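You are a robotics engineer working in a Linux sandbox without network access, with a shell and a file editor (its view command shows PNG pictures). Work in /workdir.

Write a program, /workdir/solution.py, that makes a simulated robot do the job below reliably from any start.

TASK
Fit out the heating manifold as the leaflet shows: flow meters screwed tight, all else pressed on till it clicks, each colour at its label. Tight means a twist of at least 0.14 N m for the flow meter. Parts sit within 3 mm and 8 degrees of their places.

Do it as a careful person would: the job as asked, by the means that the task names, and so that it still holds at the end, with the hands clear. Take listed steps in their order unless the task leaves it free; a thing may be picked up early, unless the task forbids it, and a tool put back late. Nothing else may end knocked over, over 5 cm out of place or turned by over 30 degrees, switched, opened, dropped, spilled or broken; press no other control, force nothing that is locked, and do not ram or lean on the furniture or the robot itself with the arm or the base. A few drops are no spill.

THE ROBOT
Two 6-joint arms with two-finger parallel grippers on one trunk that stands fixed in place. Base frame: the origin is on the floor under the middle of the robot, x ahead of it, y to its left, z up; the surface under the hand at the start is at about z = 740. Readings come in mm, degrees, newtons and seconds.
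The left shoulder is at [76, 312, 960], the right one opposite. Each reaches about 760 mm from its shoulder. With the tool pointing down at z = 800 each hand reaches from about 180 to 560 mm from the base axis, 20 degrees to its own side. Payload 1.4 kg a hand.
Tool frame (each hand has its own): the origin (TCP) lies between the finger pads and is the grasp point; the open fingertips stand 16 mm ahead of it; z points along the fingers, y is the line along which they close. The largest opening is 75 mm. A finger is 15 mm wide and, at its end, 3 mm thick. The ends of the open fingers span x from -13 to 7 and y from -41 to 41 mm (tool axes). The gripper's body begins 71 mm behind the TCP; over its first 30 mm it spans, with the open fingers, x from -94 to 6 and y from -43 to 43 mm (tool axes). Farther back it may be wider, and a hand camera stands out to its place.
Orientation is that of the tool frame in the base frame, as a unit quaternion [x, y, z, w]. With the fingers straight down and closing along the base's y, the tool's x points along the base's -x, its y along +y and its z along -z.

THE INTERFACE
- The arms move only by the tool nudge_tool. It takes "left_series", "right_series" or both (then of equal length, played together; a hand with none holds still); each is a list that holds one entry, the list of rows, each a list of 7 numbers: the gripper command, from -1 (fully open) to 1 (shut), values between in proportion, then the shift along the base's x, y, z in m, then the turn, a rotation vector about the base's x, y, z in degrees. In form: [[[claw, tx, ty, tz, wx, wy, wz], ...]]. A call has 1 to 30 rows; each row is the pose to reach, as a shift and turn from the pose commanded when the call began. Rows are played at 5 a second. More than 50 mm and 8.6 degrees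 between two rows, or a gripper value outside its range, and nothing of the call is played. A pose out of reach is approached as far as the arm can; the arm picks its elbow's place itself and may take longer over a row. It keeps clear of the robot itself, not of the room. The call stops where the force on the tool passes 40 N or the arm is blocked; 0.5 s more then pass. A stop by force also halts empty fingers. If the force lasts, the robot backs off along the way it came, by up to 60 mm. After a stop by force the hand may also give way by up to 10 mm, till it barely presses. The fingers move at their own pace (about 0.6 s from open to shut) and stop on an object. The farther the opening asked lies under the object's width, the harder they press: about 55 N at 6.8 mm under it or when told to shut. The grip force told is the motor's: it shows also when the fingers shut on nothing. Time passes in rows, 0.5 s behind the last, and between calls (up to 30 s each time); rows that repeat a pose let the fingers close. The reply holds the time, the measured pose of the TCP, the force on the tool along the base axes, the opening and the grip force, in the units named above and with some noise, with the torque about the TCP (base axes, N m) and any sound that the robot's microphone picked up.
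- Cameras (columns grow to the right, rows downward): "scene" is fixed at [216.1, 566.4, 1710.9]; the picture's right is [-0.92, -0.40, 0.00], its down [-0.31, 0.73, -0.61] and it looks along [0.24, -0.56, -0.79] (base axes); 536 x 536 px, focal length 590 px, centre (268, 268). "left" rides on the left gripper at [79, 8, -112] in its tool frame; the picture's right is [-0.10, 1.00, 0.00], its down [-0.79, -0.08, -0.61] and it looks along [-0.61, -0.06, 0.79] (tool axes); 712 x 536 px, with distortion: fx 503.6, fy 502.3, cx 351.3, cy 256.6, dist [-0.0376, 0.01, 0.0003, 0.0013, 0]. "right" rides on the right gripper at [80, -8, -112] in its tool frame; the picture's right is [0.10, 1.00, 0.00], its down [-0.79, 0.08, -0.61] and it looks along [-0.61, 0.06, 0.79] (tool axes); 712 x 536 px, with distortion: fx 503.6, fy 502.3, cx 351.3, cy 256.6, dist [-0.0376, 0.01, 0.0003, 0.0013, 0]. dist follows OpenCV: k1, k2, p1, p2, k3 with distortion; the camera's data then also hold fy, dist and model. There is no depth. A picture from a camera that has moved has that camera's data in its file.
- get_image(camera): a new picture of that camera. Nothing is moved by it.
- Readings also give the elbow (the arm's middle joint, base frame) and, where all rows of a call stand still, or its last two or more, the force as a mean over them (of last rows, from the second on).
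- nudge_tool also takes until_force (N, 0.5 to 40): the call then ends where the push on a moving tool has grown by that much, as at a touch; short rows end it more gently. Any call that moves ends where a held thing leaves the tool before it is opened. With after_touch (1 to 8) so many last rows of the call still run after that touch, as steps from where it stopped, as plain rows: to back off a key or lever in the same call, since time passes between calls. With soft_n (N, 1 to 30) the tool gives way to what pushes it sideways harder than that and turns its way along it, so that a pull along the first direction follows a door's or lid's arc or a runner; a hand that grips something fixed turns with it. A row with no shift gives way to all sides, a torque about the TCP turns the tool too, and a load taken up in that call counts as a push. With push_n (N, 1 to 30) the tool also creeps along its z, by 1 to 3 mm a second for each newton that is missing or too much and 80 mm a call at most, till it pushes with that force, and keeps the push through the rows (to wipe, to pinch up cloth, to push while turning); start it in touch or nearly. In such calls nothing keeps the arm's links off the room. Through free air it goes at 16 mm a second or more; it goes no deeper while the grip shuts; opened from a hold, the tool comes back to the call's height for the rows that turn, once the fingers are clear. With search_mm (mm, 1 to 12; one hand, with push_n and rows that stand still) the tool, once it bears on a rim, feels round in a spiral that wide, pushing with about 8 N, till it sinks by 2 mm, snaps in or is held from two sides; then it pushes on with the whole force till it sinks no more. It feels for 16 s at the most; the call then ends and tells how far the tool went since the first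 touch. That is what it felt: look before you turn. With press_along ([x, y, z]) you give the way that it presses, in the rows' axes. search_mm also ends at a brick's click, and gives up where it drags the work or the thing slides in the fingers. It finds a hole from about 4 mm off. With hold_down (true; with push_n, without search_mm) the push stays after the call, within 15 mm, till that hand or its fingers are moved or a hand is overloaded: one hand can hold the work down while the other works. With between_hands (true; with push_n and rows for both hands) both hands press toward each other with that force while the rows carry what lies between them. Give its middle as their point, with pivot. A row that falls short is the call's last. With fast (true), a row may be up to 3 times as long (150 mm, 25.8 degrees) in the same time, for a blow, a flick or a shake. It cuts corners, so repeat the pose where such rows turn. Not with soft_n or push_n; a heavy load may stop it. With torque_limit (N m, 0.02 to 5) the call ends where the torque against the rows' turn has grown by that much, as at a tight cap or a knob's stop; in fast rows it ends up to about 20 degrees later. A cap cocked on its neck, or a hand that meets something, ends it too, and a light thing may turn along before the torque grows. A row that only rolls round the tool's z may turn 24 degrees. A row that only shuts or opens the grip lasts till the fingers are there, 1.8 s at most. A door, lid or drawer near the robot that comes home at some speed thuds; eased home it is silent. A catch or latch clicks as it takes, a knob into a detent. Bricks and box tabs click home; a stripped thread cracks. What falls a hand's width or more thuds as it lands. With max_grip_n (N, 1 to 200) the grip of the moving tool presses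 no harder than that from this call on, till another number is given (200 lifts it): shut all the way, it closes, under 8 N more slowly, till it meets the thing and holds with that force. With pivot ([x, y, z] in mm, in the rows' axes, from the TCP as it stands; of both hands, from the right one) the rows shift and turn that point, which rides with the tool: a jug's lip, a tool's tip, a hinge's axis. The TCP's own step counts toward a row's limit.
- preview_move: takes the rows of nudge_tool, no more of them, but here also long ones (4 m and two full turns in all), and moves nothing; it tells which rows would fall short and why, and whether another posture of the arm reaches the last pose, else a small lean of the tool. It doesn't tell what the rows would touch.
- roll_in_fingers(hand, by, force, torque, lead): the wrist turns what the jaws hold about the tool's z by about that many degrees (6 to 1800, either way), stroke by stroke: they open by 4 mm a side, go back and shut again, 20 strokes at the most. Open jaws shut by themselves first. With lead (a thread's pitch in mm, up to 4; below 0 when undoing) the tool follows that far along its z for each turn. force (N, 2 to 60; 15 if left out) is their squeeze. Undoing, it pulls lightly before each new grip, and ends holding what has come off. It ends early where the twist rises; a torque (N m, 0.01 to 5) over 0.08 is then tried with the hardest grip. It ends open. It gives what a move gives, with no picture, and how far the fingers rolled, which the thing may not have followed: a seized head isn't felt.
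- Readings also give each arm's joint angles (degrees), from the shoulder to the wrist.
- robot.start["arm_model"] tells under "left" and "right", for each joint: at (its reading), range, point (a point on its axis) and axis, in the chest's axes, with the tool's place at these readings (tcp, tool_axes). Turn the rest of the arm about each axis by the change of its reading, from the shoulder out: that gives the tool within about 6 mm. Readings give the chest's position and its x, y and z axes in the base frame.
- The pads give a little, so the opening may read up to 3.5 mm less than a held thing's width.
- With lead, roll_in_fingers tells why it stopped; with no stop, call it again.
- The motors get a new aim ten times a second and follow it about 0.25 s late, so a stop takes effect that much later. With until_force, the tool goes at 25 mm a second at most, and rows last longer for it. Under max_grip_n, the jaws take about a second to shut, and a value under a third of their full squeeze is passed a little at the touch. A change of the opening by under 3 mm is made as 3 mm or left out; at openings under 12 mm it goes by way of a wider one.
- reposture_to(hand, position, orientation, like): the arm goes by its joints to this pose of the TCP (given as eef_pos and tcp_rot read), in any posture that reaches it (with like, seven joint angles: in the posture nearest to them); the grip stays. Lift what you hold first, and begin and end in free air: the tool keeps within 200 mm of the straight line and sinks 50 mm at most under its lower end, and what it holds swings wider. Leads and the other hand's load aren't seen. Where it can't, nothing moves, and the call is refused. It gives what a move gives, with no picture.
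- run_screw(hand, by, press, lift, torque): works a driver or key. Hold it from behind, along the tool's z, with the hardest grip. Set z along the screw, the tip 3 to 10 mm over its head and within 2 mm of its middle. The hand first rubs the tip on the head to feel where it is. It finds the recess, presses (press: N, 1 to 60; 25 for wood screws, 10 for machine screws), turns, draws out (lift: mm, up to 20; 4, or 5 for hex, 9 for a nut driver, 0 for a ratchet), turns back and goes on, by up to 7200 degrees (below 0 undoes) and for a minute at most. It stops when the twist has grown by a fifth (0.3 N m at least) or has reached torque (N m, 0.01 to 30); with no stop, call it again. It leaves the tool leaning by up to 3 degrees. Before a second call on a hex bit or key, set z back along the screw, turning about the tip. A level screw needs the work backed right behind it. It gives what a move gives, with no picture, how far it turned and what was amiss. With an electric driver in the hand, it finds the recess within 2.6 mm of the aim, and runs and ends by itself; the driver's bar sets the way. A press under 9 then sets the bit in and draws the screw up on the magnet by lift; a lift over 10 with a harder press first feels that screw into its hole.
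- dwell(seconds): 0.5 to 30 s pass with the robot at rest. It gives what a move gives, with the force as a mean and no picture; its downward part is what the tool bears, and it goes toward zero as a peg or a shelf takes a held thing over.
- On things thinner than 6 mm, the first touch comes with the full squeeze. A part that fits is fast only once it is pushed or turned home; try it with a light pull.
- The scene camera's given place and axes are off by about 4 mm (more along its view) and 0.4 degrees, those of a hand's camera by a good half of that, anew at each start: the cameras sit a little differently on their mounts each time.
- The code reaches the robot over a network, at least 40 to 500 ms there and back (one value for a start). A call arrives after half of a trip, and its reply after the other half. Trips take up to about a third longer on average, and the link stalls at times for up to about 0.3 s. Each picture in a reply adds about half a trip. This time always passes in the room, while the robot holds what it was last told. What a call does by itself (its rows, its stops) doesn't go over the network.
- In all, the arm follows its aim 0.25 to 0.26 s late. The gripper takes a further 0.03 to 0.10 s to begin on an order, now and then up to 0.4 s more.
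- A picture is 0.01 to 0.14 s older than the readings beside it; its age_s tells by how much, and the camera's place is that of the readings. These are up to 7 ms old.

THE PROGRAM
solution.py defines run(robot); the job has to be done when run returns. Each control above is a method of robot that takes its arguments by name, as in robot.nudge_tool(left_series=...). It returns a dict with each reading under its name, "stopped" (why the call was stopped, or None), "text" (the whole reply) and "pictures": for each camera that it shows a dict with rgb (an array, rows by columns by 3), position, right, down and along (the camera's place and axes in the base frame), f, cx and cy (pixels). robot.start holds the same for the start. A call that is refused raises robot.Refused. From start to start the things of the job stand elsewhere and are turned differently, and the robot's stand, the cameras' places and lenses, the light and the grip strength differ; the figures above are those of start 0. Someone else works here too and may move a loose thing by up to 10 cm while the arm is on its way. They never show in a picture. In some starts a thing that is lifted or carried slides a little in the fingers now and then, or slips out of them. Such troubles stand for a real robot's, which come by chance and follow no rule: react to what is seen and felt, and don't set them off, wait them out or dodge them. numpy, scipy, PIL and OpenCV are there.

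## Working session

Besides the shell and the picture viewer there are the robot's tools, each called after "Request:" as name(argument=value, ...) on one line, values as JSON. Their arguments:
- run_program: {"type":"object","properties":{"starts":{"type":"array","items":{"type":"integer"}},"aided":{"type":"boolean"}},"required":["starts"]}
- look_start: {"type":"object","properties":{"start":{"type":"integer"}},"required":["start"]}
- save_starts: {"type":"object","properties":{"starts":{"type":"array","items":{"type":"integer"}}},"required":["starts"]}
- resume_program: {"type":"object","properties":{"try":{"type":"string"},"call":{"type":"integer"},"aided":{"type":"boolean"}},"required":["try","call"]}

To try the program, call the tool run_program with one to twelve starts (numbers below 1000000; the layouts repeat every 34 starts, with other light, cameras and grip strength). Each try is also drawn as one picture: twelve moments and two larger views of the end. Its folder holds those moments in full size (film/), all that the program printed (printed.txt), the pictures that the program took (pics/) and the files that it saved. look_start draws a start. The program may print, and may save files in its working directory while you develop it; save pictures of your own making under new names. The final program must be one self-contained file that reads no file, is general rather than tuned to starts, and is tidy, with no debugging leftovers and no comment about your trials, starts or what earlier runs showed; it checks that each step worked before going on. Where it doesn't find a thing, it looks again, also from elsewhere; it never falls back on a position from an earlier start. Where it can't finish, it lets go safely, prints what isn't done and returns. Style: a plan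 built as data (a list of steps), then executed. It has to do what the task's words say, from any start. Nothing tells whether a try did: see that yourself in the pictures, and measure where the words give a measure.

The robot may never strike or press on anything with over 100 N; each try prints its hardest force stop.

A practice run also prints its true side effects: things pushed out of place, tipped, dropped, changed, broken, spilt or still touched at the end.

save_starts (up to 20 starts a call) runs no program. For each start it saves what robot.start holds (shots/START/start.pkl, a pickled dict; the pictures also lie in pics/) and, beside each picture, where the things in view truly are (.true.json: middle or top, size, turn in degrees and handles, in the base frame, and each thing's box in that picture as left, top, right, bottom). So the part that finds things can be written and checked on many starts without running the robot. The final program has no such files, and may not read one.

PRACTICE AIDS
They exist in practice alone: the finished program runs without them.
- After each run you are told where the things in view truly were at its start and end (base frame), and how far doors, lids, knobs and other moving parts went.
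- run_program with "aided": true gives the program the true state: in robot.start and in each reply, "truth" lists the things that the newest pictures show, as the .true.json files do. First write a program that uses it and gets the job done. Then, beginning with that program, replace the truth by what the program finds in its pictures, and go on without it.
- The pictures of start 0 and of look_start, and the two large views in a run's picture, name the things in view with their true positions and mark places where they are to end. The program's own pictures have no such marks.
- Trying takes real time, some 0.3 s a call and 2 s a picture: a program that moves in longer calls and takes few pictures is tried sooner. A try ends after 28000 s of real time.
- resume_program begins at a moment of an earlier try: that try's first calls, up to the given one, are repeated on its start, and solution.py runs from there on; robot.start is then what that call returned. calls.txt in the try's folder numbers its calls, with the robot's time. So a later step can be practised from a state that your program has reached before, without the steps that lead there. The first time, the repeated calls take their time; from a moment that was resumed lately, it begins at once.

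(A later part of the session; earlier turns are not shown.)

```bash
cd /workdir && cat src/g_arm.py src/h_planning.py
```

```text
# ------------------------------------------------------------------ an arm

class Arm:
    """Drives one soft arm by its true joint angles, the "links"."""

    # The aim has to lead each joint by this many degrees to make it move,
    # and by more for each N m of weight that the joint bears.
    FRICTION = np.array([0.27, 0.35, 0.4, 0.65, 0.58, 0.52])
    LOAD_FRICTION = np.array([0, 0.1, 0.1, 0.3, 0.1, 0])
    TRIMMERS = [1, 3, 4]    # the shoulder and two of the wrist do the fine work
    PARKED = np.array([-36.0, 5, 94, 78, 90, -20])

    def __init__(self, robot, side):
        self.robot, self.side = robot, side
        self.chain = Chain(side)
        self.calibration = Calibration(self.chain)
        self.friction, self.sag = np.ones(6), np.array([0, 0, -0.25, 0, 0, 0])
        self.opening = WIDEST
        self.held = self.in_hand = None     # a part, and its pose in the tool
        self.grip = None
        self.sounds = ""
        self.read(robot.start)
        self.aim = self.q

    def read(self, reply):
        """Takes over a reply's readings; the TCP's sharpens the joints'."""
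        q = np.delete(np.array(reply[f"{self.side}_joint angles"], float), 2)
        slopes = self.chain.jacobian(q)[:3]
        miss = reply[f"{self.side}_eef_pos"] - self.chain.tool(q)[:3, 3]
        self.q = q + slopes.T @ np.linalg.solve(slopes @ slopes.T + 8 * np.eye(3), miss)
        self.gap = float(reply[f"{self.side}_finger_gap"])
        self.reply = reply

    @property
    def links(self):
        return self.q + self.calibration.errors(self.q, self.q - self.aim)

    @property
    def tool(self):
        return self.tool_at(self.links)

    def tool_at(self, links):
        return self.calibration.base @ self.chain.tool(links)

    def links_for(self, tool):
        return self.chain.joints(inverse(self.calibration.base) @ tool)

    def swung(self, tool, by):
        """The pose that the shoulder alone lifts the tool to, that much higher."""
        links = self.links_for(tool)
        links[1] += by / self.slopes(links)[2, 1]
        return self.tool_at(links)

    def bearing(self, point):
        """The yaw of the line from the shoulder to a point."""
        x, y, _ = point - apply(self.calibration.base, self.chain.root)
        return np.degrees(np.arctan2(y, x))

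    def slopes(self, links, point=(0, 0, 0)):
        turn = np.kron(np.eye(2), self.calibration.base[:3, :3])
        return turn @ self.chain.jacobian(links, point)

    def lag_under(self, links, load, point):
        """How far the joints yield to a force and a torque on the tool."""
        load = np.r_[load, np.zeros(6 - len(load))]
        torques = self.slopes(links, point).T @ (load * np.repeat([0.18 / np.pi, 1], 3))
        return torques / Chain.STIFFNESS

    def aim_for(self, links, way=0, load=(), point=(0, 0, 0)):
        """The aim that brings the joints there, as they move that way and
        the point of the tool bears that load."""
        lag = self.lag_under(links, load, point) if len(load) else np.zeros(6)
        q = links - self.calibration.values[:6]
        q = links - self.calibration.errors(q, lag)
        return q - lag + self.sag + self.drag(q) * way

    def drag(self, q):
        bearing = self.LOAD_FRICTION * abs(self.chain.weight_torques(q))
        return self.friction * (self.FRICTION + bearing)

    def play(self, aims, **options):
        """Plays joint aims as rows; tells why the robot stopped, if it did."""
        rows, last = [], self.aim
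        for aim in np.clip(aims, Chain.LOW + 1, Chain.HIGH - 1):
            step = step_between(self.chain.tool(last), self.chain.tool(aim))
            count = int(max(np.linalg.norm(step[:3]) / 36, np.linalg.norm(step[3:]) / 7,
                            abs(aim - last).max() / 7)) + 1
            rows += list(np.linspace(last, aim, count + 1)[1:])
            last = aim
        self.sounds = ""
        claw = 1 - 2 * self.opening / WIDEST
        for first in range(0, len(rows), 30):
            start, batch = self.chain.tool(self.aim), rows[first:first + 30]
            steps = [step_between(start, self.chain.tool(aim)) for aim in batch]
            series = [[[claw, *(s[:3] / 1000), *s[3:]] for s in steps]]
            self.read(self.robot.nudge_tool(**{f"{self.side}_series": series}, **options))
            self.sounds += self.reply["text"].lower()
            self.aim, stopped = batch[-1], self.reply["stopped"]
            if stopped or "out of reach" in self.sounds:
                self.take_new_aim()
                return stopped or "out of reach"
        return None

    def take_new_aim(self):
        """After a stop, makes the pose that the arm has the commanded one."""
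        if "is now the measured one" not in self.sounds:
            with suppress(self.robot.Refused):
                self.read(self.robot.reposture_to(
                    hand=self.side, position=self.reply[f"{self.side}_eef_pos"],
                    orientation=self.reply[f"{self.side}_tcp_rot"]))
        self.aim = self.q

    def aims_along(self, path, loads=None, point=(0, 0, 0)):
        ways = np.clip(np.diff([self.links, *path], axis=0) / 0.08, -1, 1)
        loads = [()] * len(path) if loads is None else loads
        return [self.aim_for(*row, point) for row in zip(path, ways, loads)]

    def follow(self, path, rest=2):
        """Moves through free air, and learns the joints' friction from it."""
        trail = np.array([self.links, *path])
        aims = self.aims_along(path)
        stopped = self.play(aims + aims[-1:] * rest)
        if stopped:
            raise Trouble(f"the {self.side} arm was stopped: {stopped}")
        way = np.sign(trail[-1] - trail[-2])
        sliding = (abs(trail[-1] - trail[-2]) > 0.1) & (way * (trail[-1] - trail[-4:][0]) > 0.8)
        miss = np.clip(trail[-1] - self.links, -1, 1) * sliding
        self.sag += 0.2 * miss
        self.friction = np.clip(self.friction + 0.15 * miss * way, 0.7, 1.3)

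    def slide(self, tool, pitch=12.0):
        """Moves along a straight line, as far as the arm reaches."""
        start = self.tool
        step = step_between(start, tool)
        count = int(max(np.linalg.norm(step[:3]), 3 * np.linalg.norm(step[3:])) / pitch) + 1
        path = (self.links_for(moved(start, step * (n + 1) / count)) for n in range(count))
        path = list(itertools.takewhile(lambda links: links is not None, path))
        if path:
            self.follow(path)

    def trim(self, point, target):
        """The move of the trimming joints that brings the tool's point to the
        target, and how far each of them carries it."""
        slopes = self.slopes(self.links, point)[:3]
        move = np.zeros(6)
        move[self.TRIMMERS] = np.linalg.solve(slopes[:, self.TRIMMERS],
                                              target - apply(self.tool, point))
        return move, abs(move) * np.linalg.norm(slopes, axis=0)

    def settle(self, point, target, within):
        """Trims the wrist till the shoulder alone would bring the point to the
        target.  A wobble that dies away frees the joints of their friction."""
        for _ in range(5):
            move, far = self.trim(point, target)
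            off = far > (0, np.inf, 0, within, within, 0)
            if not off.any():
                return
            goal, drag = self.links + move * off, self.drag(self.q)
            aim = np.where(off, self.aim_for(goal), self.aim)
            swings = np.linspace(drag + 1.2, 0.4 * drag, 16) * off
            if self.play([aim + (-1)**n * swing for n, swing in enumerate(swings)] + [aim]):
                raise Trouble(f"the {self.side} arm was stopped")
            self.sag += 0.5 * (goal - self.links) * off

    def lower(self, point, target):
        """Lowers the point towards the target by the shoulder alone."""
        shoulder = np.arange(6) == 1
        move = self.trim(point, target)[0] * shoulder
        path = self.links + move * np.array([0, 0.2, 0.4, 0.6, 0.8, 1, 1])[:, None]
        self.play([np.where(shoulder, self.aim_for(links, np.sign(move)), self.aim)
                   for links in path])

    def close_in(self, point, target, within):
        """Brings the point to a target that lies just under it."""
        self.settle(point, target, within)
        for _ in range(2):
            if abs(apply(self.tool, point)[2] - target[2]) > within:
                self.lower(point, target)

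    def push(self, tool, point, force):
        """Presses the point down with that force, and eases off again."""
        links = self.links_for(tool)
        shares = (0.25, 0.4, 0.55, 0.7, 0.85, 1, 1, 1, 0.7, 0.4, 0.1, 0)
        return self.play([self.aim_for(links, 0, share * force * UP, point)
                          for share in shares])

    def twist(self, path, point):
        """Turns along the path, bearing down a little; tells the twist felt."""
        aims = self.aims_along(path, [2 * UP] * len(path), point)
        if self.play(aims + aims[-1:]):
            raise Trouble(f"the {self.side} arm was stopped")
        return self.reply[f"{self.side}_ft_torque"][2]

    def relax(self):
        self.play([self.aim_for(self.links)] * 2)

    def set_fingers(self, opening, **options):
        self.opening = min(opening, WIDEST)
        self.play([self.aim] * 2, **options)

    def grips(self, width):
        return -4.5 < self.gap - width < 2.5

    @property
    def part_pose(self):
        return self.tool @ self.in_hand

    def tool_for(self, where):
        """The tool's pose that has the held part there."""
        return where @ inverse(self.in_hand)

    def cloud(self):
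        points = hand_cloud(self.side, round(max(self.opening, self.gap)))
        if self.held:
            points = np.vstack([points, apply(self.in_hand, self.held.kind.cloud)])
        return points

    def look(self):
        picture = self.robot.get_image(camera=self.side)["pictures"][self.side]
        told = pose(picture["position"],
                    np.c_[picture["right"], picture["down"], picture["along"]])
        self.sight = (self.q, self.calibration.terms(self.q, self.q - self.aim),
                      inverse(self.chain.tool(self.q)) @ told)
        return View(picture, self.calibration.camera(*self.sight)[0],
                    placed(finger_solids(self.gap), self.tool))


# ---------------------------------------------------------------- planning

AIRWAY = TABLE + 78     # above any loose part, also one that has been moved


def room(arm, tools, obstacles):
    """The least room that the hand has at any of these tool poses."""
    cloud = arm.cloud()
    return min(clearance(obstacles, apply(tool, cloud)) for tool in tools)


def ladder(arm, tool, obstacles):
    """Tool poses that lead up from this one; they leave the straight line where
    something is in the way or the arm would get stretched."""
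    def worth(rung):
        links = arm.links_for(rung)
        return -np.inf if links is None else (
            min(room(arm, [rung], obstacles), 8) + 0.3 * min(arm.chain.slack(links), 20))

    inward = -spin(2, arm.bearing(tool[:3, 3]))[:, 0]
    rungs = [tool]
    while len(rungs) < 16:
        options = [shifted(rungs[-1], 16 * unit(UP + pull * inward)) for pull in (0, 0.5, 1, 2)]
        rung = max(options + [arm.swung(rungs[-1], 16)], key=worth)
        if arm.links_for(rung) is None:
            break
        rungs.append(rung)
    return rungs


def route(arm, goal, obstacles):
    """A joint path to a tool pose: up, across with room to spare, and down."""
    if arm.links_for(goal) is None:
        raise Trouble(f"the {arm.side} arm cannot reach that far")
    cloud = arm.cloud()

    def is_open(links, margin):
        points = apply(arm.tool_at(links), cloud)
        return points[:, 2].min() > AIRWAY and clearance(obstacles, points) > margin

    rise = [arm.links] + [arm.links_for(t) for t in ladder(arm, arm.tool, obstacles)[1:]]
    fall = [arm.links_for(t) for t in ladder(arm, goal, obstacles)]
    for margin in (18, 8, 2):
        ends = ([n for n, links in enumerate(side) if is_open(links, margin)]
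                for side in (rise, fall))
        for up, down in sorted(itertools.product(*ends), key=sum):
            far = arm.tool_at(rise[up])[:3, 3] - arm.tool_at(fall[down])[:3, 3]
            count = max(np.linalg.norm(far) / 28, abs(rise[up] - fall[down]).max() / 5)
            across = list(np.linspace(rise[up], fall[down], int(count) + 2)[1:])
            if all(is_open(links, margin) for links in across):
                return rise[1:up + 1] + across + fall[:down][::-1]
    raise Trouble(f"the {arm.side} arm finds no free way")


def viewpoint(arm, target, swing, lean, far, obstacles):
    """A tool pose from which the camera has the target ahead of the fingers."""
    sight = np.array([79.0, 0, -113]) + far * spin(1, -21)[:, 2]
    for share, more, back in itertools.product((1, 0.5, 0), (0, 8, -8, 16, 24), (0, 40, 90)):
        axes = hand_axes(arm.bearing(target) + share * swing, lean + more)
        tool = pose(target - axes @ (sight + back * spin(1, -21)[:, 2]), axes)
        links = arm.links_for(tool)
        if (links is not None and arm.chain.slack(links) > 8
                and apply(tool, arm.cloud())[:, 2].min() > AIRWAY + 10
                and room(arm, [tool], obstacles) > 25):
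            return tool
    return None


PICK_PLAY, PLACE_PLAY = 14.0, 7.0       # how much wider than a part the fingers open


@dataclass(frozen=True)
class Hold:
    """One arm's way of holding a part: the same at the pick and at the place.
    The lean counts from the part's axis, and a tool's turn is its yaw about it."""
    arm: Arm
    kind: Kind
    grip: Grip
    lean: float

    @property
    def point(self):
        """The grasp point in the tool frame."""
        return self.grip.pad * UP

    def tool(self, where, turn):
        grip, axes = self.grip, hand_axes(turn, self.lean)
        droop = -min(axes[2] @ (x, 0, 17 - grip.pad) for x in (-5, 6.5))
        return where @ pose(max(grip.height, grip.lowest + droop) * UP
                            - grip.pad * axes[:, 2], axes)

    def room(self, where, tools, obstacles, play):
        """The least room at these tool poses, with the fingers that much wider
        than the part there; 0 if one is out of reach or too near the table."""
        table = min(TABLE, apply(where, self.kind.cloud)[:, 2].min())
        cloud = hand_cloud(self.arm.side, round(self.grip.width + play))
        margins = 0.6 + 0.035 * np.linalg.norm(cloud - self.point, axis=1)
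        if (any(self.arm.links_for(tool) is None for tool in tools)
                or (apply(tools[0], cloud)[:, 2] < table + margins).any()):
            return 0
        free = np.inf
        for tool in tools:
            free = min(free, clearance(obstacles, apply(tool, cloud)))
            if free < 1:
                break
        return free


def ways_out(tool):
    """A grasp, and poses on the hand's ways up from it and back along its fingers."""
    return [tool, raised(tool, 20), raised(tool, 45), backed(tool, 25), backed(tool, 60)]


class Stance:
    """A hand on a part, to pick it or, from that high, to place it.  Its worth
    is 0 at best, and less for a lean, a swung wrist, a stretched arm or little
    room.  Its promise is that worth before the room has been looked at."""

    def __init__(self, hold, where, turn, obstacles, hover=None):
        self.hold, self.where, self.turn, self.obstacles = hold, where, turn, obstacles
        self.tool, self.picking = hold.tool(where, turn), hover is None
        self.promise, arm, lean = -np.inf, hold.arm, 180 - tilt_of(self.tool)
        if lean > 66 or abs(self.tool[2, 1]) > 0.1:
            return
        links = arm.links_for(raised(self.tool, hover or 0))
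        if (links is None or arm.chain.slack(links) < 3
                or (hover and arm.links_for(raised(self.tool, hover + 25)) is None)):
            return
        swing = abs(wrap(heading(self.tool) - arm.bearing(where[:3, 3])))
        skew = min((abs(turn - straight) for straight in hold.grip.turns), default=0)
        self.promise = (hold.grip.worth / 2 - 0.125 * lean - 0.04 * swing - 0.6 * skew
                        + 0.4 * min(arm.chain.slack(links) - 14, 0)
                        + 0.3 * min(links[2] - 58, 0))

    @cached_property
    def plain_room(self):
        return self.hold.room(self.where, ways_out(self.tool), self.obstacles,
                              PICK_PLAY if self.picking else PLACE_PLAY)

    @cached_property
    def steep_room(self):
        """The room for a hand that comes and goes by the shoulder alone."""
        if not self.picking or self.plain_room > 5 or in_rack(self.where):
            return 0
        tools = [self.hold.arm.swung(self.tool, by) for by in (0, 20, 45, 80)]
        return self.hold.room(self.where, tools, self.obstacles, PICK_PLAY)

    @property
    def steep(self):
        return self.steep_room > self.plain_room

    def room_beside(self, part):
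        """The room that the hand has from another part."""
        return self.hold.room(self.where, [self.tool, self.before(60), self.lifted(45)],
                              part.solids, PICK_PLAY)

    def before(self, by):
        """The tool's pose on its way in."""
        return self.hold.arm.swung(self.tool, 0.65 * by) if self.steep else backed(self.tool, by)

    def lifted(self, by):
        return self.hold.arm.swung(self.tool, by) if self.steep else raised(self.tool, by)

    @property
    def worth(self):
        free = max(self.plain_room, self.steep_room)
        return self.promise + 2 * min(free - 6, 0) if free >= 1 else -np.inf


@dataclass
class Carry:
    """A part's way from where it is to another place, in one hand."""
    part: Part
    pick: Stance
    place: Stance
    worth: float


def free_spots(obstacles):
    """Places on the table, in front of the manifold, to put a part."""
    spots = [(x, y, TABLE) for y in (70, 20, 120, -30, 170, -90, -160, -240)
             for x in (-185, -150, -225)]
    return [spot for spot in spots
            if clearance(obstacles, ring(22, 25, 8) + spot) > 25]


class Planner:
    """Finds ways to carry one part among the obstacles."""

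    def __init__(self, arms, part, obstacles, shunned=()):
        """shunned holds tool poses that have led to trouble."""
        self.part, self.obstacles, self.shunned = part, obstacles, shunned
        grips, leans = part.kind.grips, range(10, 63, 4)
        if not stands(part.pose):
            grips, leans = grips + part.kind.spares, range(-178, 180, 2)
        self.holds = [Hold(*hold) for hold in itertools.product(arms, [part.kind], grips, leans)]
        self.known = {}

    def turns(self, hold, where, picking):
        if hold.grip.turns or lies(where):
            skews = (0, *hold.grip.skews * picking)
            return [turn + skew for turn in hold.grip.turns or (0, 180) for skew in skews]
        turns = np.arange(0, 360, 7.5)
        ahead = hold.arm.bearing(where[:3, 3]) - heading(where)
        swings = wrap(turns * np.sign(where[2, 2]) - ahead)
        return turns[abs(swings) < (68 if stands(self.part.pose) else 125)]

    def stances(self, hold, where, hover=None):
        key = hold, where.tobytes(), hover
            stances = (Stance(hold, where, turn, self.obstacles, hover)
                       for turn in self.turns(hold, where, hover is None))
            self.known[key] = [s for s in stances if s.promise > -np.inf]
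            for stance, tool in itertools.product(self.known[key], self.shunned):
                stance.promise -= 6 * (np.linalg.norm(step_between(stance.tool, tool)) < 18)

    def carry(self, start, end, least):
        """The best way for one hand from start to end, if it is worth more than least."""
        kind, best = self.part.kind, None
        hover = kind.rim + 8 if end[2, 3] > FLOW_TOP - 20 else 0
        pairs = [(pick, place) for hold in self.holds if self.stances(hold, start)
                 for pick in self.stances(hold, start)
                 for place in self.stances(hold, end, hover)
                 if pick.turn == place.turn or not (kind is GAUGE and stands(start))]
        for pick, place in sorted(pairs, key=lambda pair: -pair[0].promise - pair[1].promise):
            if pick.promise + place.promise <= least:
                break
            if pick.worth + place.promise > least and pick.worth + place.worth > least:
                least = pick.worth + place.worth
                best = Carry(self.part, pick, place, least)
        return best

    def rests(self, spot, tilt):
        """The part's poses on a spot with that tilt, at all yaws that differ.
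        A part is laid with its top towards the robot, for a hand to right it."""
        kind = self.part.kind
        yaws = np.arange(0, kind.symmetry, kind.symmetry / 12) if kind.symmetry else [0]
        return [upright(spot, yaw) @ kind.resting(tilt)
                for yaw in (range(135, 226, 15) if 0 < tilt < 180 else yaws)]

    def to_table(self, tilt, then, least):
        """The best way to a spot, to rest there with that tilt.  If a carry to
        some place has to follow, the worth is that of the worse of the two."""
        best = None
        for tried, spot in enumerate(free_spots(self.obstacles)):
            if tried >= 3 and least > -20 or tried >= 9 and best:
                break
            for where in self.rests(spot, tilt):
                first = self.carry(self.part.pose, where, least)
                second = first and (first if then is None else self.carry(where, then, least))
                if second:
                    best, least = first, min(first.worth, second.worth)
                    best.worth = least
        return best

    def searches(self, seat):
        """The searches for the part's next carry towards the seat, the one that
        gets it farthest first.  A part that has fallen is righted on the table."""
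        tilt = self.part.tilt
        if tilt == 0:
            return [partial(self.carry, self.part.pose, seat), partial(self.to_table, 0, seat)]
        stages = (90, 180) if tilt == 180 else (0, tilt)
        return [partial(self.to_table, stage, None) for stage in stages]


def next_carry(planners, seat, least=-np.inf):
    """The best next carry towards getting one of the parts to the seat, or None."""
    best = None
    for searches in zip(*(planner.searches(seat) for planner in planners)):
        for search in searches:
            best = search(least) or best
            least = max(least, best.worth) if best else least
        if best and best.worth > -24:
            break
        least += 4
    return best


def turning_range(hold, where, obstacles):
    """The longest run of turns, going clockwise, with the hand on a part."""
    def fits(turn):
        tool = hold.tool(where, turn)
        return (hold.room(where, ways_out(tool), obstacles, PICK_PLAY) > 4
                and hold.arm.chain.slack(hold.arm.links_for(tool)) > 6)

    turns = hold.arm.bearing(where[:3, 3]) + np.arange(78, -79, -6)
    runs = [list(run) for fitting, run in itertools.groupby(turns, fits) if fitting]
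    return max(runs, key=len, default=[])


def best_turning(arms, where, obstacles):
    """The best hold for screwing a flow meter in there, and its run of turns."""
    holds = [Hold(arm, METER, METER.grips[0], lean)
             for lean in (14, 18, 22, 26, 32) for arm in arms]
    return max(((hold, turning_range(hold, where, obstacles)) for hold in holds),
               key=lambda option: len(option[1]) - 0.3 * option[0].lean)
```

```bash
cd /workdir && cat src/d_things.py src/i_worker.py
```

```text
# ------------------------------------------------------------ the gripper

# a finger's sections: z in the tool frame, x from, x to, thickness
FINGER = [(17, -5, 6.5, 2.5), (0, -20, 7, 6.5), (-20, -39, 7, 14),
          (-40, -62, 7, 26), (-50, -88, 7, 31), (-64, -88, 7, 31)]
WIDEST = 75.0


def finger_solids(gap):
    return np.array([
        solid([(x, side * (gap / 2 + y), z) for z, x0, x1, thick in pair
               for x in (x0, x1) for y in (0, thick)])
        for side in (1, -1) for pair in zip(FINGER, FINGER[1:])])


@lru_cache
def hand_cloud(side, gap):
    """Points on the fingers, the gripper's body, the wrist and the camera."""
    sections = np.array(FINGER[::-1], float)
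    points = []
    for z in np.r_[17:-42:-4.5, -50, -64]:
        x0, x1, thick = (np.interp(z, sections[:, 0], sections[:, i])
                         for i in (1, 2, 3))
        points += [(x, way * (gap / 2 + y), z) for way in (1, -1)
                   for x in np.linspace(x0, x1, 3 + int((x1 - x0) / 9))
                   for y in (0, thick)]
    body = grid(np.linspace(-94, 6, 8), np.linspace(-43, 43, 9), (-71, -92))
    wrist = [ring(32, z, 12) + (-44, 0, 0) for z in range(-105, -210, -25)]
    mount = np.array([87.5, 9 if side == "left" else -9, -123])
    camera = mount + grid(*[(-13, 0, 13)] * 3) @ spin(1, 38)
    stalk = line((-10, 0, -119), mount + 4 * UP, 10)[:, :3]
    return np.vstack([points, body, *wrist, camera, stalk])


# ------------------------------------------------------------ the manifold

# The world's origin lies under the manifold, midway between its four circuits.
FLOW_X, RETURN_X = -50.0, 50.0
FLOW_TOP, RETURN_TOP = 815.5, 851.0         # the rims of the sockets
CIRCUITS = (82.5, 27.5, -27.5, -82.5)
STEM_Y, GAUGE_Y, VENT_Y = 202.5, 142.5, -137.5
BARS = {"red": (FLOW_X, FLOW_TOP), "blue": (RETURN_X, RETURN_TOP)}
ROOM_COLOURS = ("green", "yellow", "purple", "orange")


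def label_corners(x, top, y, width, height):
    return np.array([(x - 18.6, y + a * width / 2, top - 31 + b * height / 2)
                     for a, b in ((1, 1), (-1, 1), (-1, -1), (1, -1))])


def label_spots(corners):
    """Points on a label, clear of its lettering."""
    middle = corners.mean(0)
    return middle + 0.8 * (loop(corners, 9)[:, :3] - middle)


ROOM_LABELS = [label_corners(RETURN_X, RETURN_TOP, y, 44.2, 22.2)
               for y in CIRCUITS]


def manifold_shape(rooms):
    """rooms holds the colours that each circuit's label may have."""
    edges = [loop(corners, 4) for corners in ROOM_LABELS]
    marks = list(zip(rooms, map(label_spots, ROOM_LABELS)))
    solids = []
    for colour, (x, top) in BARS.items():
        corners = label_corners(x, top, GAUGE_Y, 46.2, 16.4)
        edges.append(loop(corners, 4))
        marks.append(((colour,), label_spots(corners)))
        marks.append((("brass",), line((x, -150, top - 13), (x, 160, top - 13), 25)[:, :3]))
        sockets = [(GAUGE_Y, 10, 5.6), (VENT_Y, 13, 8.8)]
        sockets += [(y, 13.3, 9.4) if x == FLOW_X else (y, 14.5, 0) for y in CIRCUITS]
        for y, outer, inner in sockets:
            rim = top if inner else top - 1.5
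            edges += [circle(r, rim, x, y, 4) for r in (outer, inner) if r]
            solids.append(placed(frustum(outer, top - 14, outer, rim - 0.3), pose((x, y, 0))))
        edges.append(circle(10.5, top - 10.5, x, STEM_Y, 4))
        solids += [
            block((x - 18, x + 18), (-172, 175), (top - 49, top - 14)),
            block((x - 15, x + 15), (175, 250), (top - 47, top - 15)),
            block((x - 3, x + 3), (STEM_Y - 5, STEM_Y + 5), (top - 15, top + 1.5))]
    return Shape(np.vstack(edges), [], np.array(solids), marks, piece=(100, 55, 1000))




# --------------------------------------------------------------- the parts

RACK_TOP = TABLE + 18.5
RACK_SIDE = 230.0           # the rack is looked for beyond this y


@dataclass(frozen=True)
class Grip:
    """Where the pads take a part."""
    width: float
    height: float           # of the pads' grasp point over the part's foot
    pad: float              # that point's z in the tool frame
    lowest: float           # the fingertips stay this high over the foot
    turns: tuple = ()       # the tool's yaws on the part, where not any will do
    worth: float = 0.0      # below 0 for a grip that is second best
    skews: tuple = ()       # from how far off such a yaw the pads turn it straight
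    force: float = 200.0    # the most that they may squeeze


@dataclass(eq=False)
class Kind:
    """One kind of part.  Its frame has the origin at its foot and z up."""
    name: str
    shape: Shape
    grips: tuple
    radius: float
    height: float
    support: float          # the least support that a true sighting has
    rim: float              # how high over its seat it can first catch
    bite: float             # how high over its seat it rests once it is in
    spigot: float = 0.0     # how much of it is sunk when it stands in the rack
    showing: float = 0.5    # how much of its first mark has to show
    colours: tuple = ()     # what it comes in, as shown by its first mark
    symmetry: float = 0.0   # the least turn that looks alike; 0 if it is round
    tilts: tuple = ()       # how it can come to lie when it falls
    spares: tuple = ()      # further grips, for righting it

    @cached_property
    def cloud(self):
        return self.shape.outline(np.array([0, 1e4, 0]))[::4, :3]

    def resting(self, tilt):
        """Its pose when it rests on a plane with its middle over the origin."""
        axes = spin(1, tilt)
        lowest = (self.shape.outline(np.array([0, 1e4, 0]))[:, :3] @ axes[2]).min()
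        return pose((-axes[0, 2] * self.height / 2, 0, -lowest * (tilt > 0)), axes)


def turned_shape(cones, circles, marks, flanks):
    return Shape(np.vstack([circle(*c) for c in circles]), cones,
                 np.array([frustum(*c) for c in cones]), marks, flanks)


def handle_shape():
    hub = [(-7.4, -9.35), (7.4, -9.35), (7.4, 9.35), (-7.4, 9.35)]
    wing = [(9.35, 2.2), (27.6, 6.2), (27.6, 21.5), (20.3, 23.45), (9.35, 16.55)]
    edges = [loop([(x, y, z) for x, y in hub]) for z in (0, 17.45)]
    edges += [line((x, y, 0), (x, y, 17.45)) for x, y in hub]
    solids = [block((-7.4, 7.4), (-9.35, 9.35), (0, 17.45))]
    for side in (1, -1):
        faces = [[(x, side * y, z) for y, z in wing] for x in (-2.95, 2.95)]
        edges += [line(a, b) for face in faces for a, b in zip(face, face[1:])]
        edges += [line(faces[0][n], faces[1][n]) for n in (1, 2, 3)]
        solids.append(solid(faces[0] + faces[1]))
    spots = np.r_[grid((-5, 5), (-7, 7), (2, 15)), grid(0, (-25, -17, 17, 25), (9, 18))]
    marks = [(tuple(BARS), spots)]
    return Shape(np.vstack(edges), [], np.array(solids), marks, marks)


SPIGOT_MARK = (("brass",), arcs((5.2, 3), (5.2, 7)))
METER = Kind(
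    "flow meter",
    turned_shape(
        [(7, 0, 7, 11.5), (12.7, 11.5, 12.7, 27.2), (7.9, 27.2, 7.9, 58)],
        [(7, 0), (12.6, 11.7), (7.9, 27.4)],
        [(("black",), arcs((11.5, 16), (11.5, 23), (10.5, 27))),
         (("pink",), ring(3, 52, 6))],
        [(("black",), arcs((11, 16), (11, 23))), SPIGOT_MARK,
         (("metal", "pink"), arcs((6, 38), (6, 50)))]),
    (Grip(25, 21, 9, 15),), 12.7, 60, 0.42, rim=11, bite=5, spigot=11.5,
    tilts=(99,), spares=(Grip(15.8, 40, 12, 30, worth=-2, force=30),))
COLLAR = Kind(
    "lock collar",
    turned_shape(
        [(17, 0.3, 17, 21.2)], [(14, 0.3), (17, 0.3), (17, 21.2), (8.5, 21.2)],
        [(("red",), np.r_[ring(13.5, 21, 10), arcs((15.5, 5))])],
        [(("red",), arcs((15.5, 4), (15.5, 17)))]),
    (Grip(33, 13, 8, 3),), 17, 21, 0.55, rim=33, bite=2,
    tilts=(90, 180), spares=(Grip(33, 16, 12, 3, worth=-2), Grip(33, 6, 12, 0, worth=-2)))
HEAD = Kind(
    "valve head",
    turned_shape(
        [(19.1, 0, 19.1, 13), (20.9, 15.3, 20.9, 47.6), (20.9, 47.6, 17.9, 51.7)],
        [(15, 0), (19.1, 0), (20.9, 15.3), (20.9, 19.4), (20.9, 25.3), (17.9, 51.7), (8, 51.7)],
        [(ROOM_COLOURS, arcs((19.5, 33), (19.5, 42), (13, 52))),
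         (("white",), ring(4, 52, 6))],
        [(ROOM_COLOURS, arcs((19.5, 30), (19.5, 43))), (("metal",), arcs((18, 4), (18, 10))),
         (("metal",), arcs((20.5, 22.3)))]),
    (Grip(41.5, 38, 5, 20), Grip(41.5, 42, 9, 20)), 21, 52, 0.4, rim=13, bite=6,
    colours=ROOM_COLOURS, tilts=(90, 180), spares=(Grip(41.5, 26, 10, 10, worth=-2),))
GAUGE = Kind(
    "thermometer",
    turned_shape(
        [(4.5, 0, 4.5, 11.8), (20, 11.8, 20, 23.8)],
        [(4.5, 0), (20, 11.8), (20, 23.8), (17.1, 25)],
        [(tuple(BARS), np.r_[arcs((19.5, 19)), ring(18.6, 23.8, 10)]),
         (("white",), ring(10, 25, 10))],
        [(tuple(BARS), arcs((19.5, 15), (19.5, 20))), (("white",), ring(10, 25, 10)),
         (tuple(BARS), ring(15, 11.8, 10))]),
    (Grip(39.5, 20, 10, 13),), 20, 25, 0.55, rim=11.5, bite=6, spigot=11.8,
    showing=0.3, colours=tuple(BARS), symmetry=360, tilts=(37, 90, 180),
    spares=(Grip(39.5, 15, 13, 0, worth=-2),))
HANDLE = Kind(
    "wing handle", handle_shape(),
    (Grip(14.5, 11, 10, 2.5, (90, -90), skews=(-22, -11, 11, 22)), Grip(55, 17, 9, 4, (0, 180), -8)),
    28, 24, 0.45, rim=12.3, bite=3, showing=0.8, colours=tuple(BARS), symmetry=180,
    tilts=(90, 180), spares=(Grip(55, 19, 15, 4, (0, 180), -2), Grip(55, 9, 15, 0, (0, 180), -2)))
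VENT = Kind(
    "air vent",
    turned_shape(
        [(7, 0, 7, 11.7), (15.9, 11.7, 15.9, 45.2), (15.9, 45.2, 12.9, 49.2),
         (4.8, 49.2, 4.8, 56.4)],
        [(7, 0), (15.9, 11.7), (12.9, 49.2), (4.8, 49.2), (4.8, 56.4)],
        [(("grey",), np.r_[ring(10.5, 49, 10), arcs((14.5, 38))]),
         (("black",), ring(2, 54, 5))],
        [(("metal", "tan"), arcs((14, 19), (14, 29), (14, 39))), SPIGOT_MARK,
         (("black",), arcs((3, 54)))]),
    (Grip(31.5, 33, 4, 14), Grip(31.5, 39, 9, 14)), 16, 57, 0.42, rim=11.5, bite=6,
    spigot=11.7, tilts=(90,))


# ------------------------------------------------------------------ looking

class Lookout:
    """Both arms, with what they know of the scene and their ways to learn more."""

    # Views of the manifold: target x and y, swing off the bearing, lean, range.
    CALIBRATION_VIEWS = [(0, 70, 10, 22, 320), (0, 60, 45, 12, 290), (0, 100, -35, 15, 280),
                         (-10, 0, 0, 8, 300), (20, -40, 20, 38, 260), (0, 150, 40, 32, 260),
                         (-30, 20, -25, 36, 240)]
    # Views of the table: target x and y, swing off the bearing.
    TABLE_VIEWS = {"left": [(-170, 360, 0), (-80, 380, 0), (20, 370, 0)],
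                   "right": [(-230, -170, 0), (-220, -330, 0), (-120, -370, 0),
                             (-20, -340, 0), (110, -330, 0), (200, -250, 0), (110, -200, 35)]}

    def __init__(self, robot):
        self.scene = Scene()
        self.arms = self.left, self.right = Arm(robot, "left"), Arm(robot, "right")
        self.out = set(self.arms)       # the arms that are not parked

    def park(self, arm):
        if arm in self.out:
            arm.follow(route(arm, arm.tool_at(Arm.PARKED), self.scene.obstacles()))
            self.out.remove(arm)

    def travel(self, arm, tool):
        for other in self.arms:
            if other is not arm:
                self.park(other)
        self.out.add(arm)
        arm.follow(route(arm, tool, self.scene.obstacles()))

    def look_at(self, arm, target, swing, lean, far):
        tool = viewpoint(arm, np.array(target, float), swing, lean, far,
                         self.scene.obstacles())
        if tool is None:
            return None
        self.travel(arm, tool)
        return arm.look()

    def register(self, arm, view):
        """Learns from the manifold in the view, and tells where it seems to be."""
        doubt = arm.calibration.doubt(*arm.sight)
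        fit = self.scene.find_manifold(view, doubt)
        if fit is None and len(arm.calibration.sights) > 4:
            fit = self.scene.find_manifold(view, 3 * doubt)
        if fit is None:
            return None
        camera = inverse(fit.pose) @ view.pose
        arm.calibration.learn(*arm.sight, camera, fit.information)
        view.move_to(arm.calibration.camera(*arm.sight)[0])
        return view.pose @ inverse(camera)

    def calibrate(self, arm):
        hand = arm.chain.sense[0] * -1
        pending = [(x, hand * y + 30 * (hand < 0), hand * swing, lean, far)
                   for x, y, swing, lean, far in self.CALIBRATION_VIEWS] * 2
        for x, y, *view in pending:
            view = self.look_at(arm, (x, y, FLOW_TOP), *view)
            manifold = view and self.register(arm, view)
            if manifold is not None:
                self.scene.read_labels(view, manifold)
            if len(arm.calibration.sights) >= len(self.CALIBRATION_VIEWS):
                return
        if len(arm.calibration.sights) < 4:
            raise Trouble(f"the {arm.side} camera does not find the manifold")

    def scan(self, arm, x, y, swing, far=340):
        view = self.look_at(arm, (x, y, TABLE + 20), swing, 14, far)
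        if view:
            self.scene.take_stock(view)

    def survey(self):
        """Finds the manifold, its labels' colours and the parts."""
        for arm in self.arms:
            arm.calibration.root[:3, 3] = apply(self.left.calibration.base, arm.chain.root)
            self.calibrate(arm)
            for view in self.TABLE_VIEWS[arm.side]:
                self.scan(arm, *view)
        self.scene.outline_rack()
        if not self.scene.rooms:
            raise Trouble("the labels' colours cannot be made out")

    def find(self, kind, colour, wanted, around=None):
        """The loose parts of that sort; looks about while too few are known."""
        around = (0, 380 if kind.spigot else -260) if around is None else around[:2]
        targets = grid(range(-250, 200, 85), range(-460, 520, 120), 0)[:, :2]
        targets = sorted(targets, key=lambda target: np.linalg.norm(target - around))
        views = [(*around, 0), (*around, 45), (*around, -45)]
        views += [(*target, 35 * (n % 3 - 1)) for n, target in enumerate(targets)]
        for x, y, swing in views:
            known = self.scene.loose(kind, colour)
            if len(known) >= wanted:
                break
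            self.scene.upset.add(kind)
            self.scan(self.nearer_arm(y), x, y, swing)
            for part in self.scene.loose(kind, colour):
                if part not in known:
                    self.confirm(part)
        return sorted(self.scene.loose(kind, colour), key=lambda p: -p.clearness)[:wanted]

    def nearer_arm(self, y):
        return self.left if y > 60 else self.right

    def confirm(self, part):
        """Looks at a newly found part from closer by, and forgets it if it is not seen again."""
        part.clearness = 0.01
        for swing in (-30, 30, 0):
            self.scan(self.nearer_arm(part.middle[1]), *part.middle[:2], swing, 260)
            if part.clearness > 0.6 or part not in self.scene.parts:
                return
        if part.clearness < 0.25:
            self.scene.parts.remove(part)

    def inspect(self, arm, view):
        """Finds how the held part sits in the fingers, where it may have slid."""
        kind, others = arm.held.kind, self.scene.solids()
        axes = spin(2, heading(arm.tool))
        turns = 2.5, 2.5, 3 * (kind is HANDLE or lies(arm.part_pose))
        free = freedom((2.5, 1.2, 1.5), turns, axes)
        middle = pose((0, 0, kind.height / 2))

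        def attempt(x=0, z=0, tilt=0):
            centre = moved(arm.part_pose @ middle, np.r_[axes @ (x, 0, z), axes[:, 1] * tilt])
            return view.fit(kind.shape, centre @ inverse(middle), free, others, 10, centre[:3, 3])

        fit = attempt()
        if fit.support < kind.support:
            fit = max([fit] + [attempt(*slide) for slide in itertools.product(
                (-6, 0, 6), (-12, -6, 0, 6), (-12, 0, 12))], key=lambda f: f.support)
        say("held", len(VIEWS) - 1, np.kron(np.eye(2), axes.T) @ step_between(arm.part_pose, fit.pose), fit.support, fit.count, "tilt", tilt_of(fit.pose), note(view, kind, fit))
        if fit.support > 0.75 * kind.support:
            arm.in_hand = inverse(arm.tool) @ fit.pose
```

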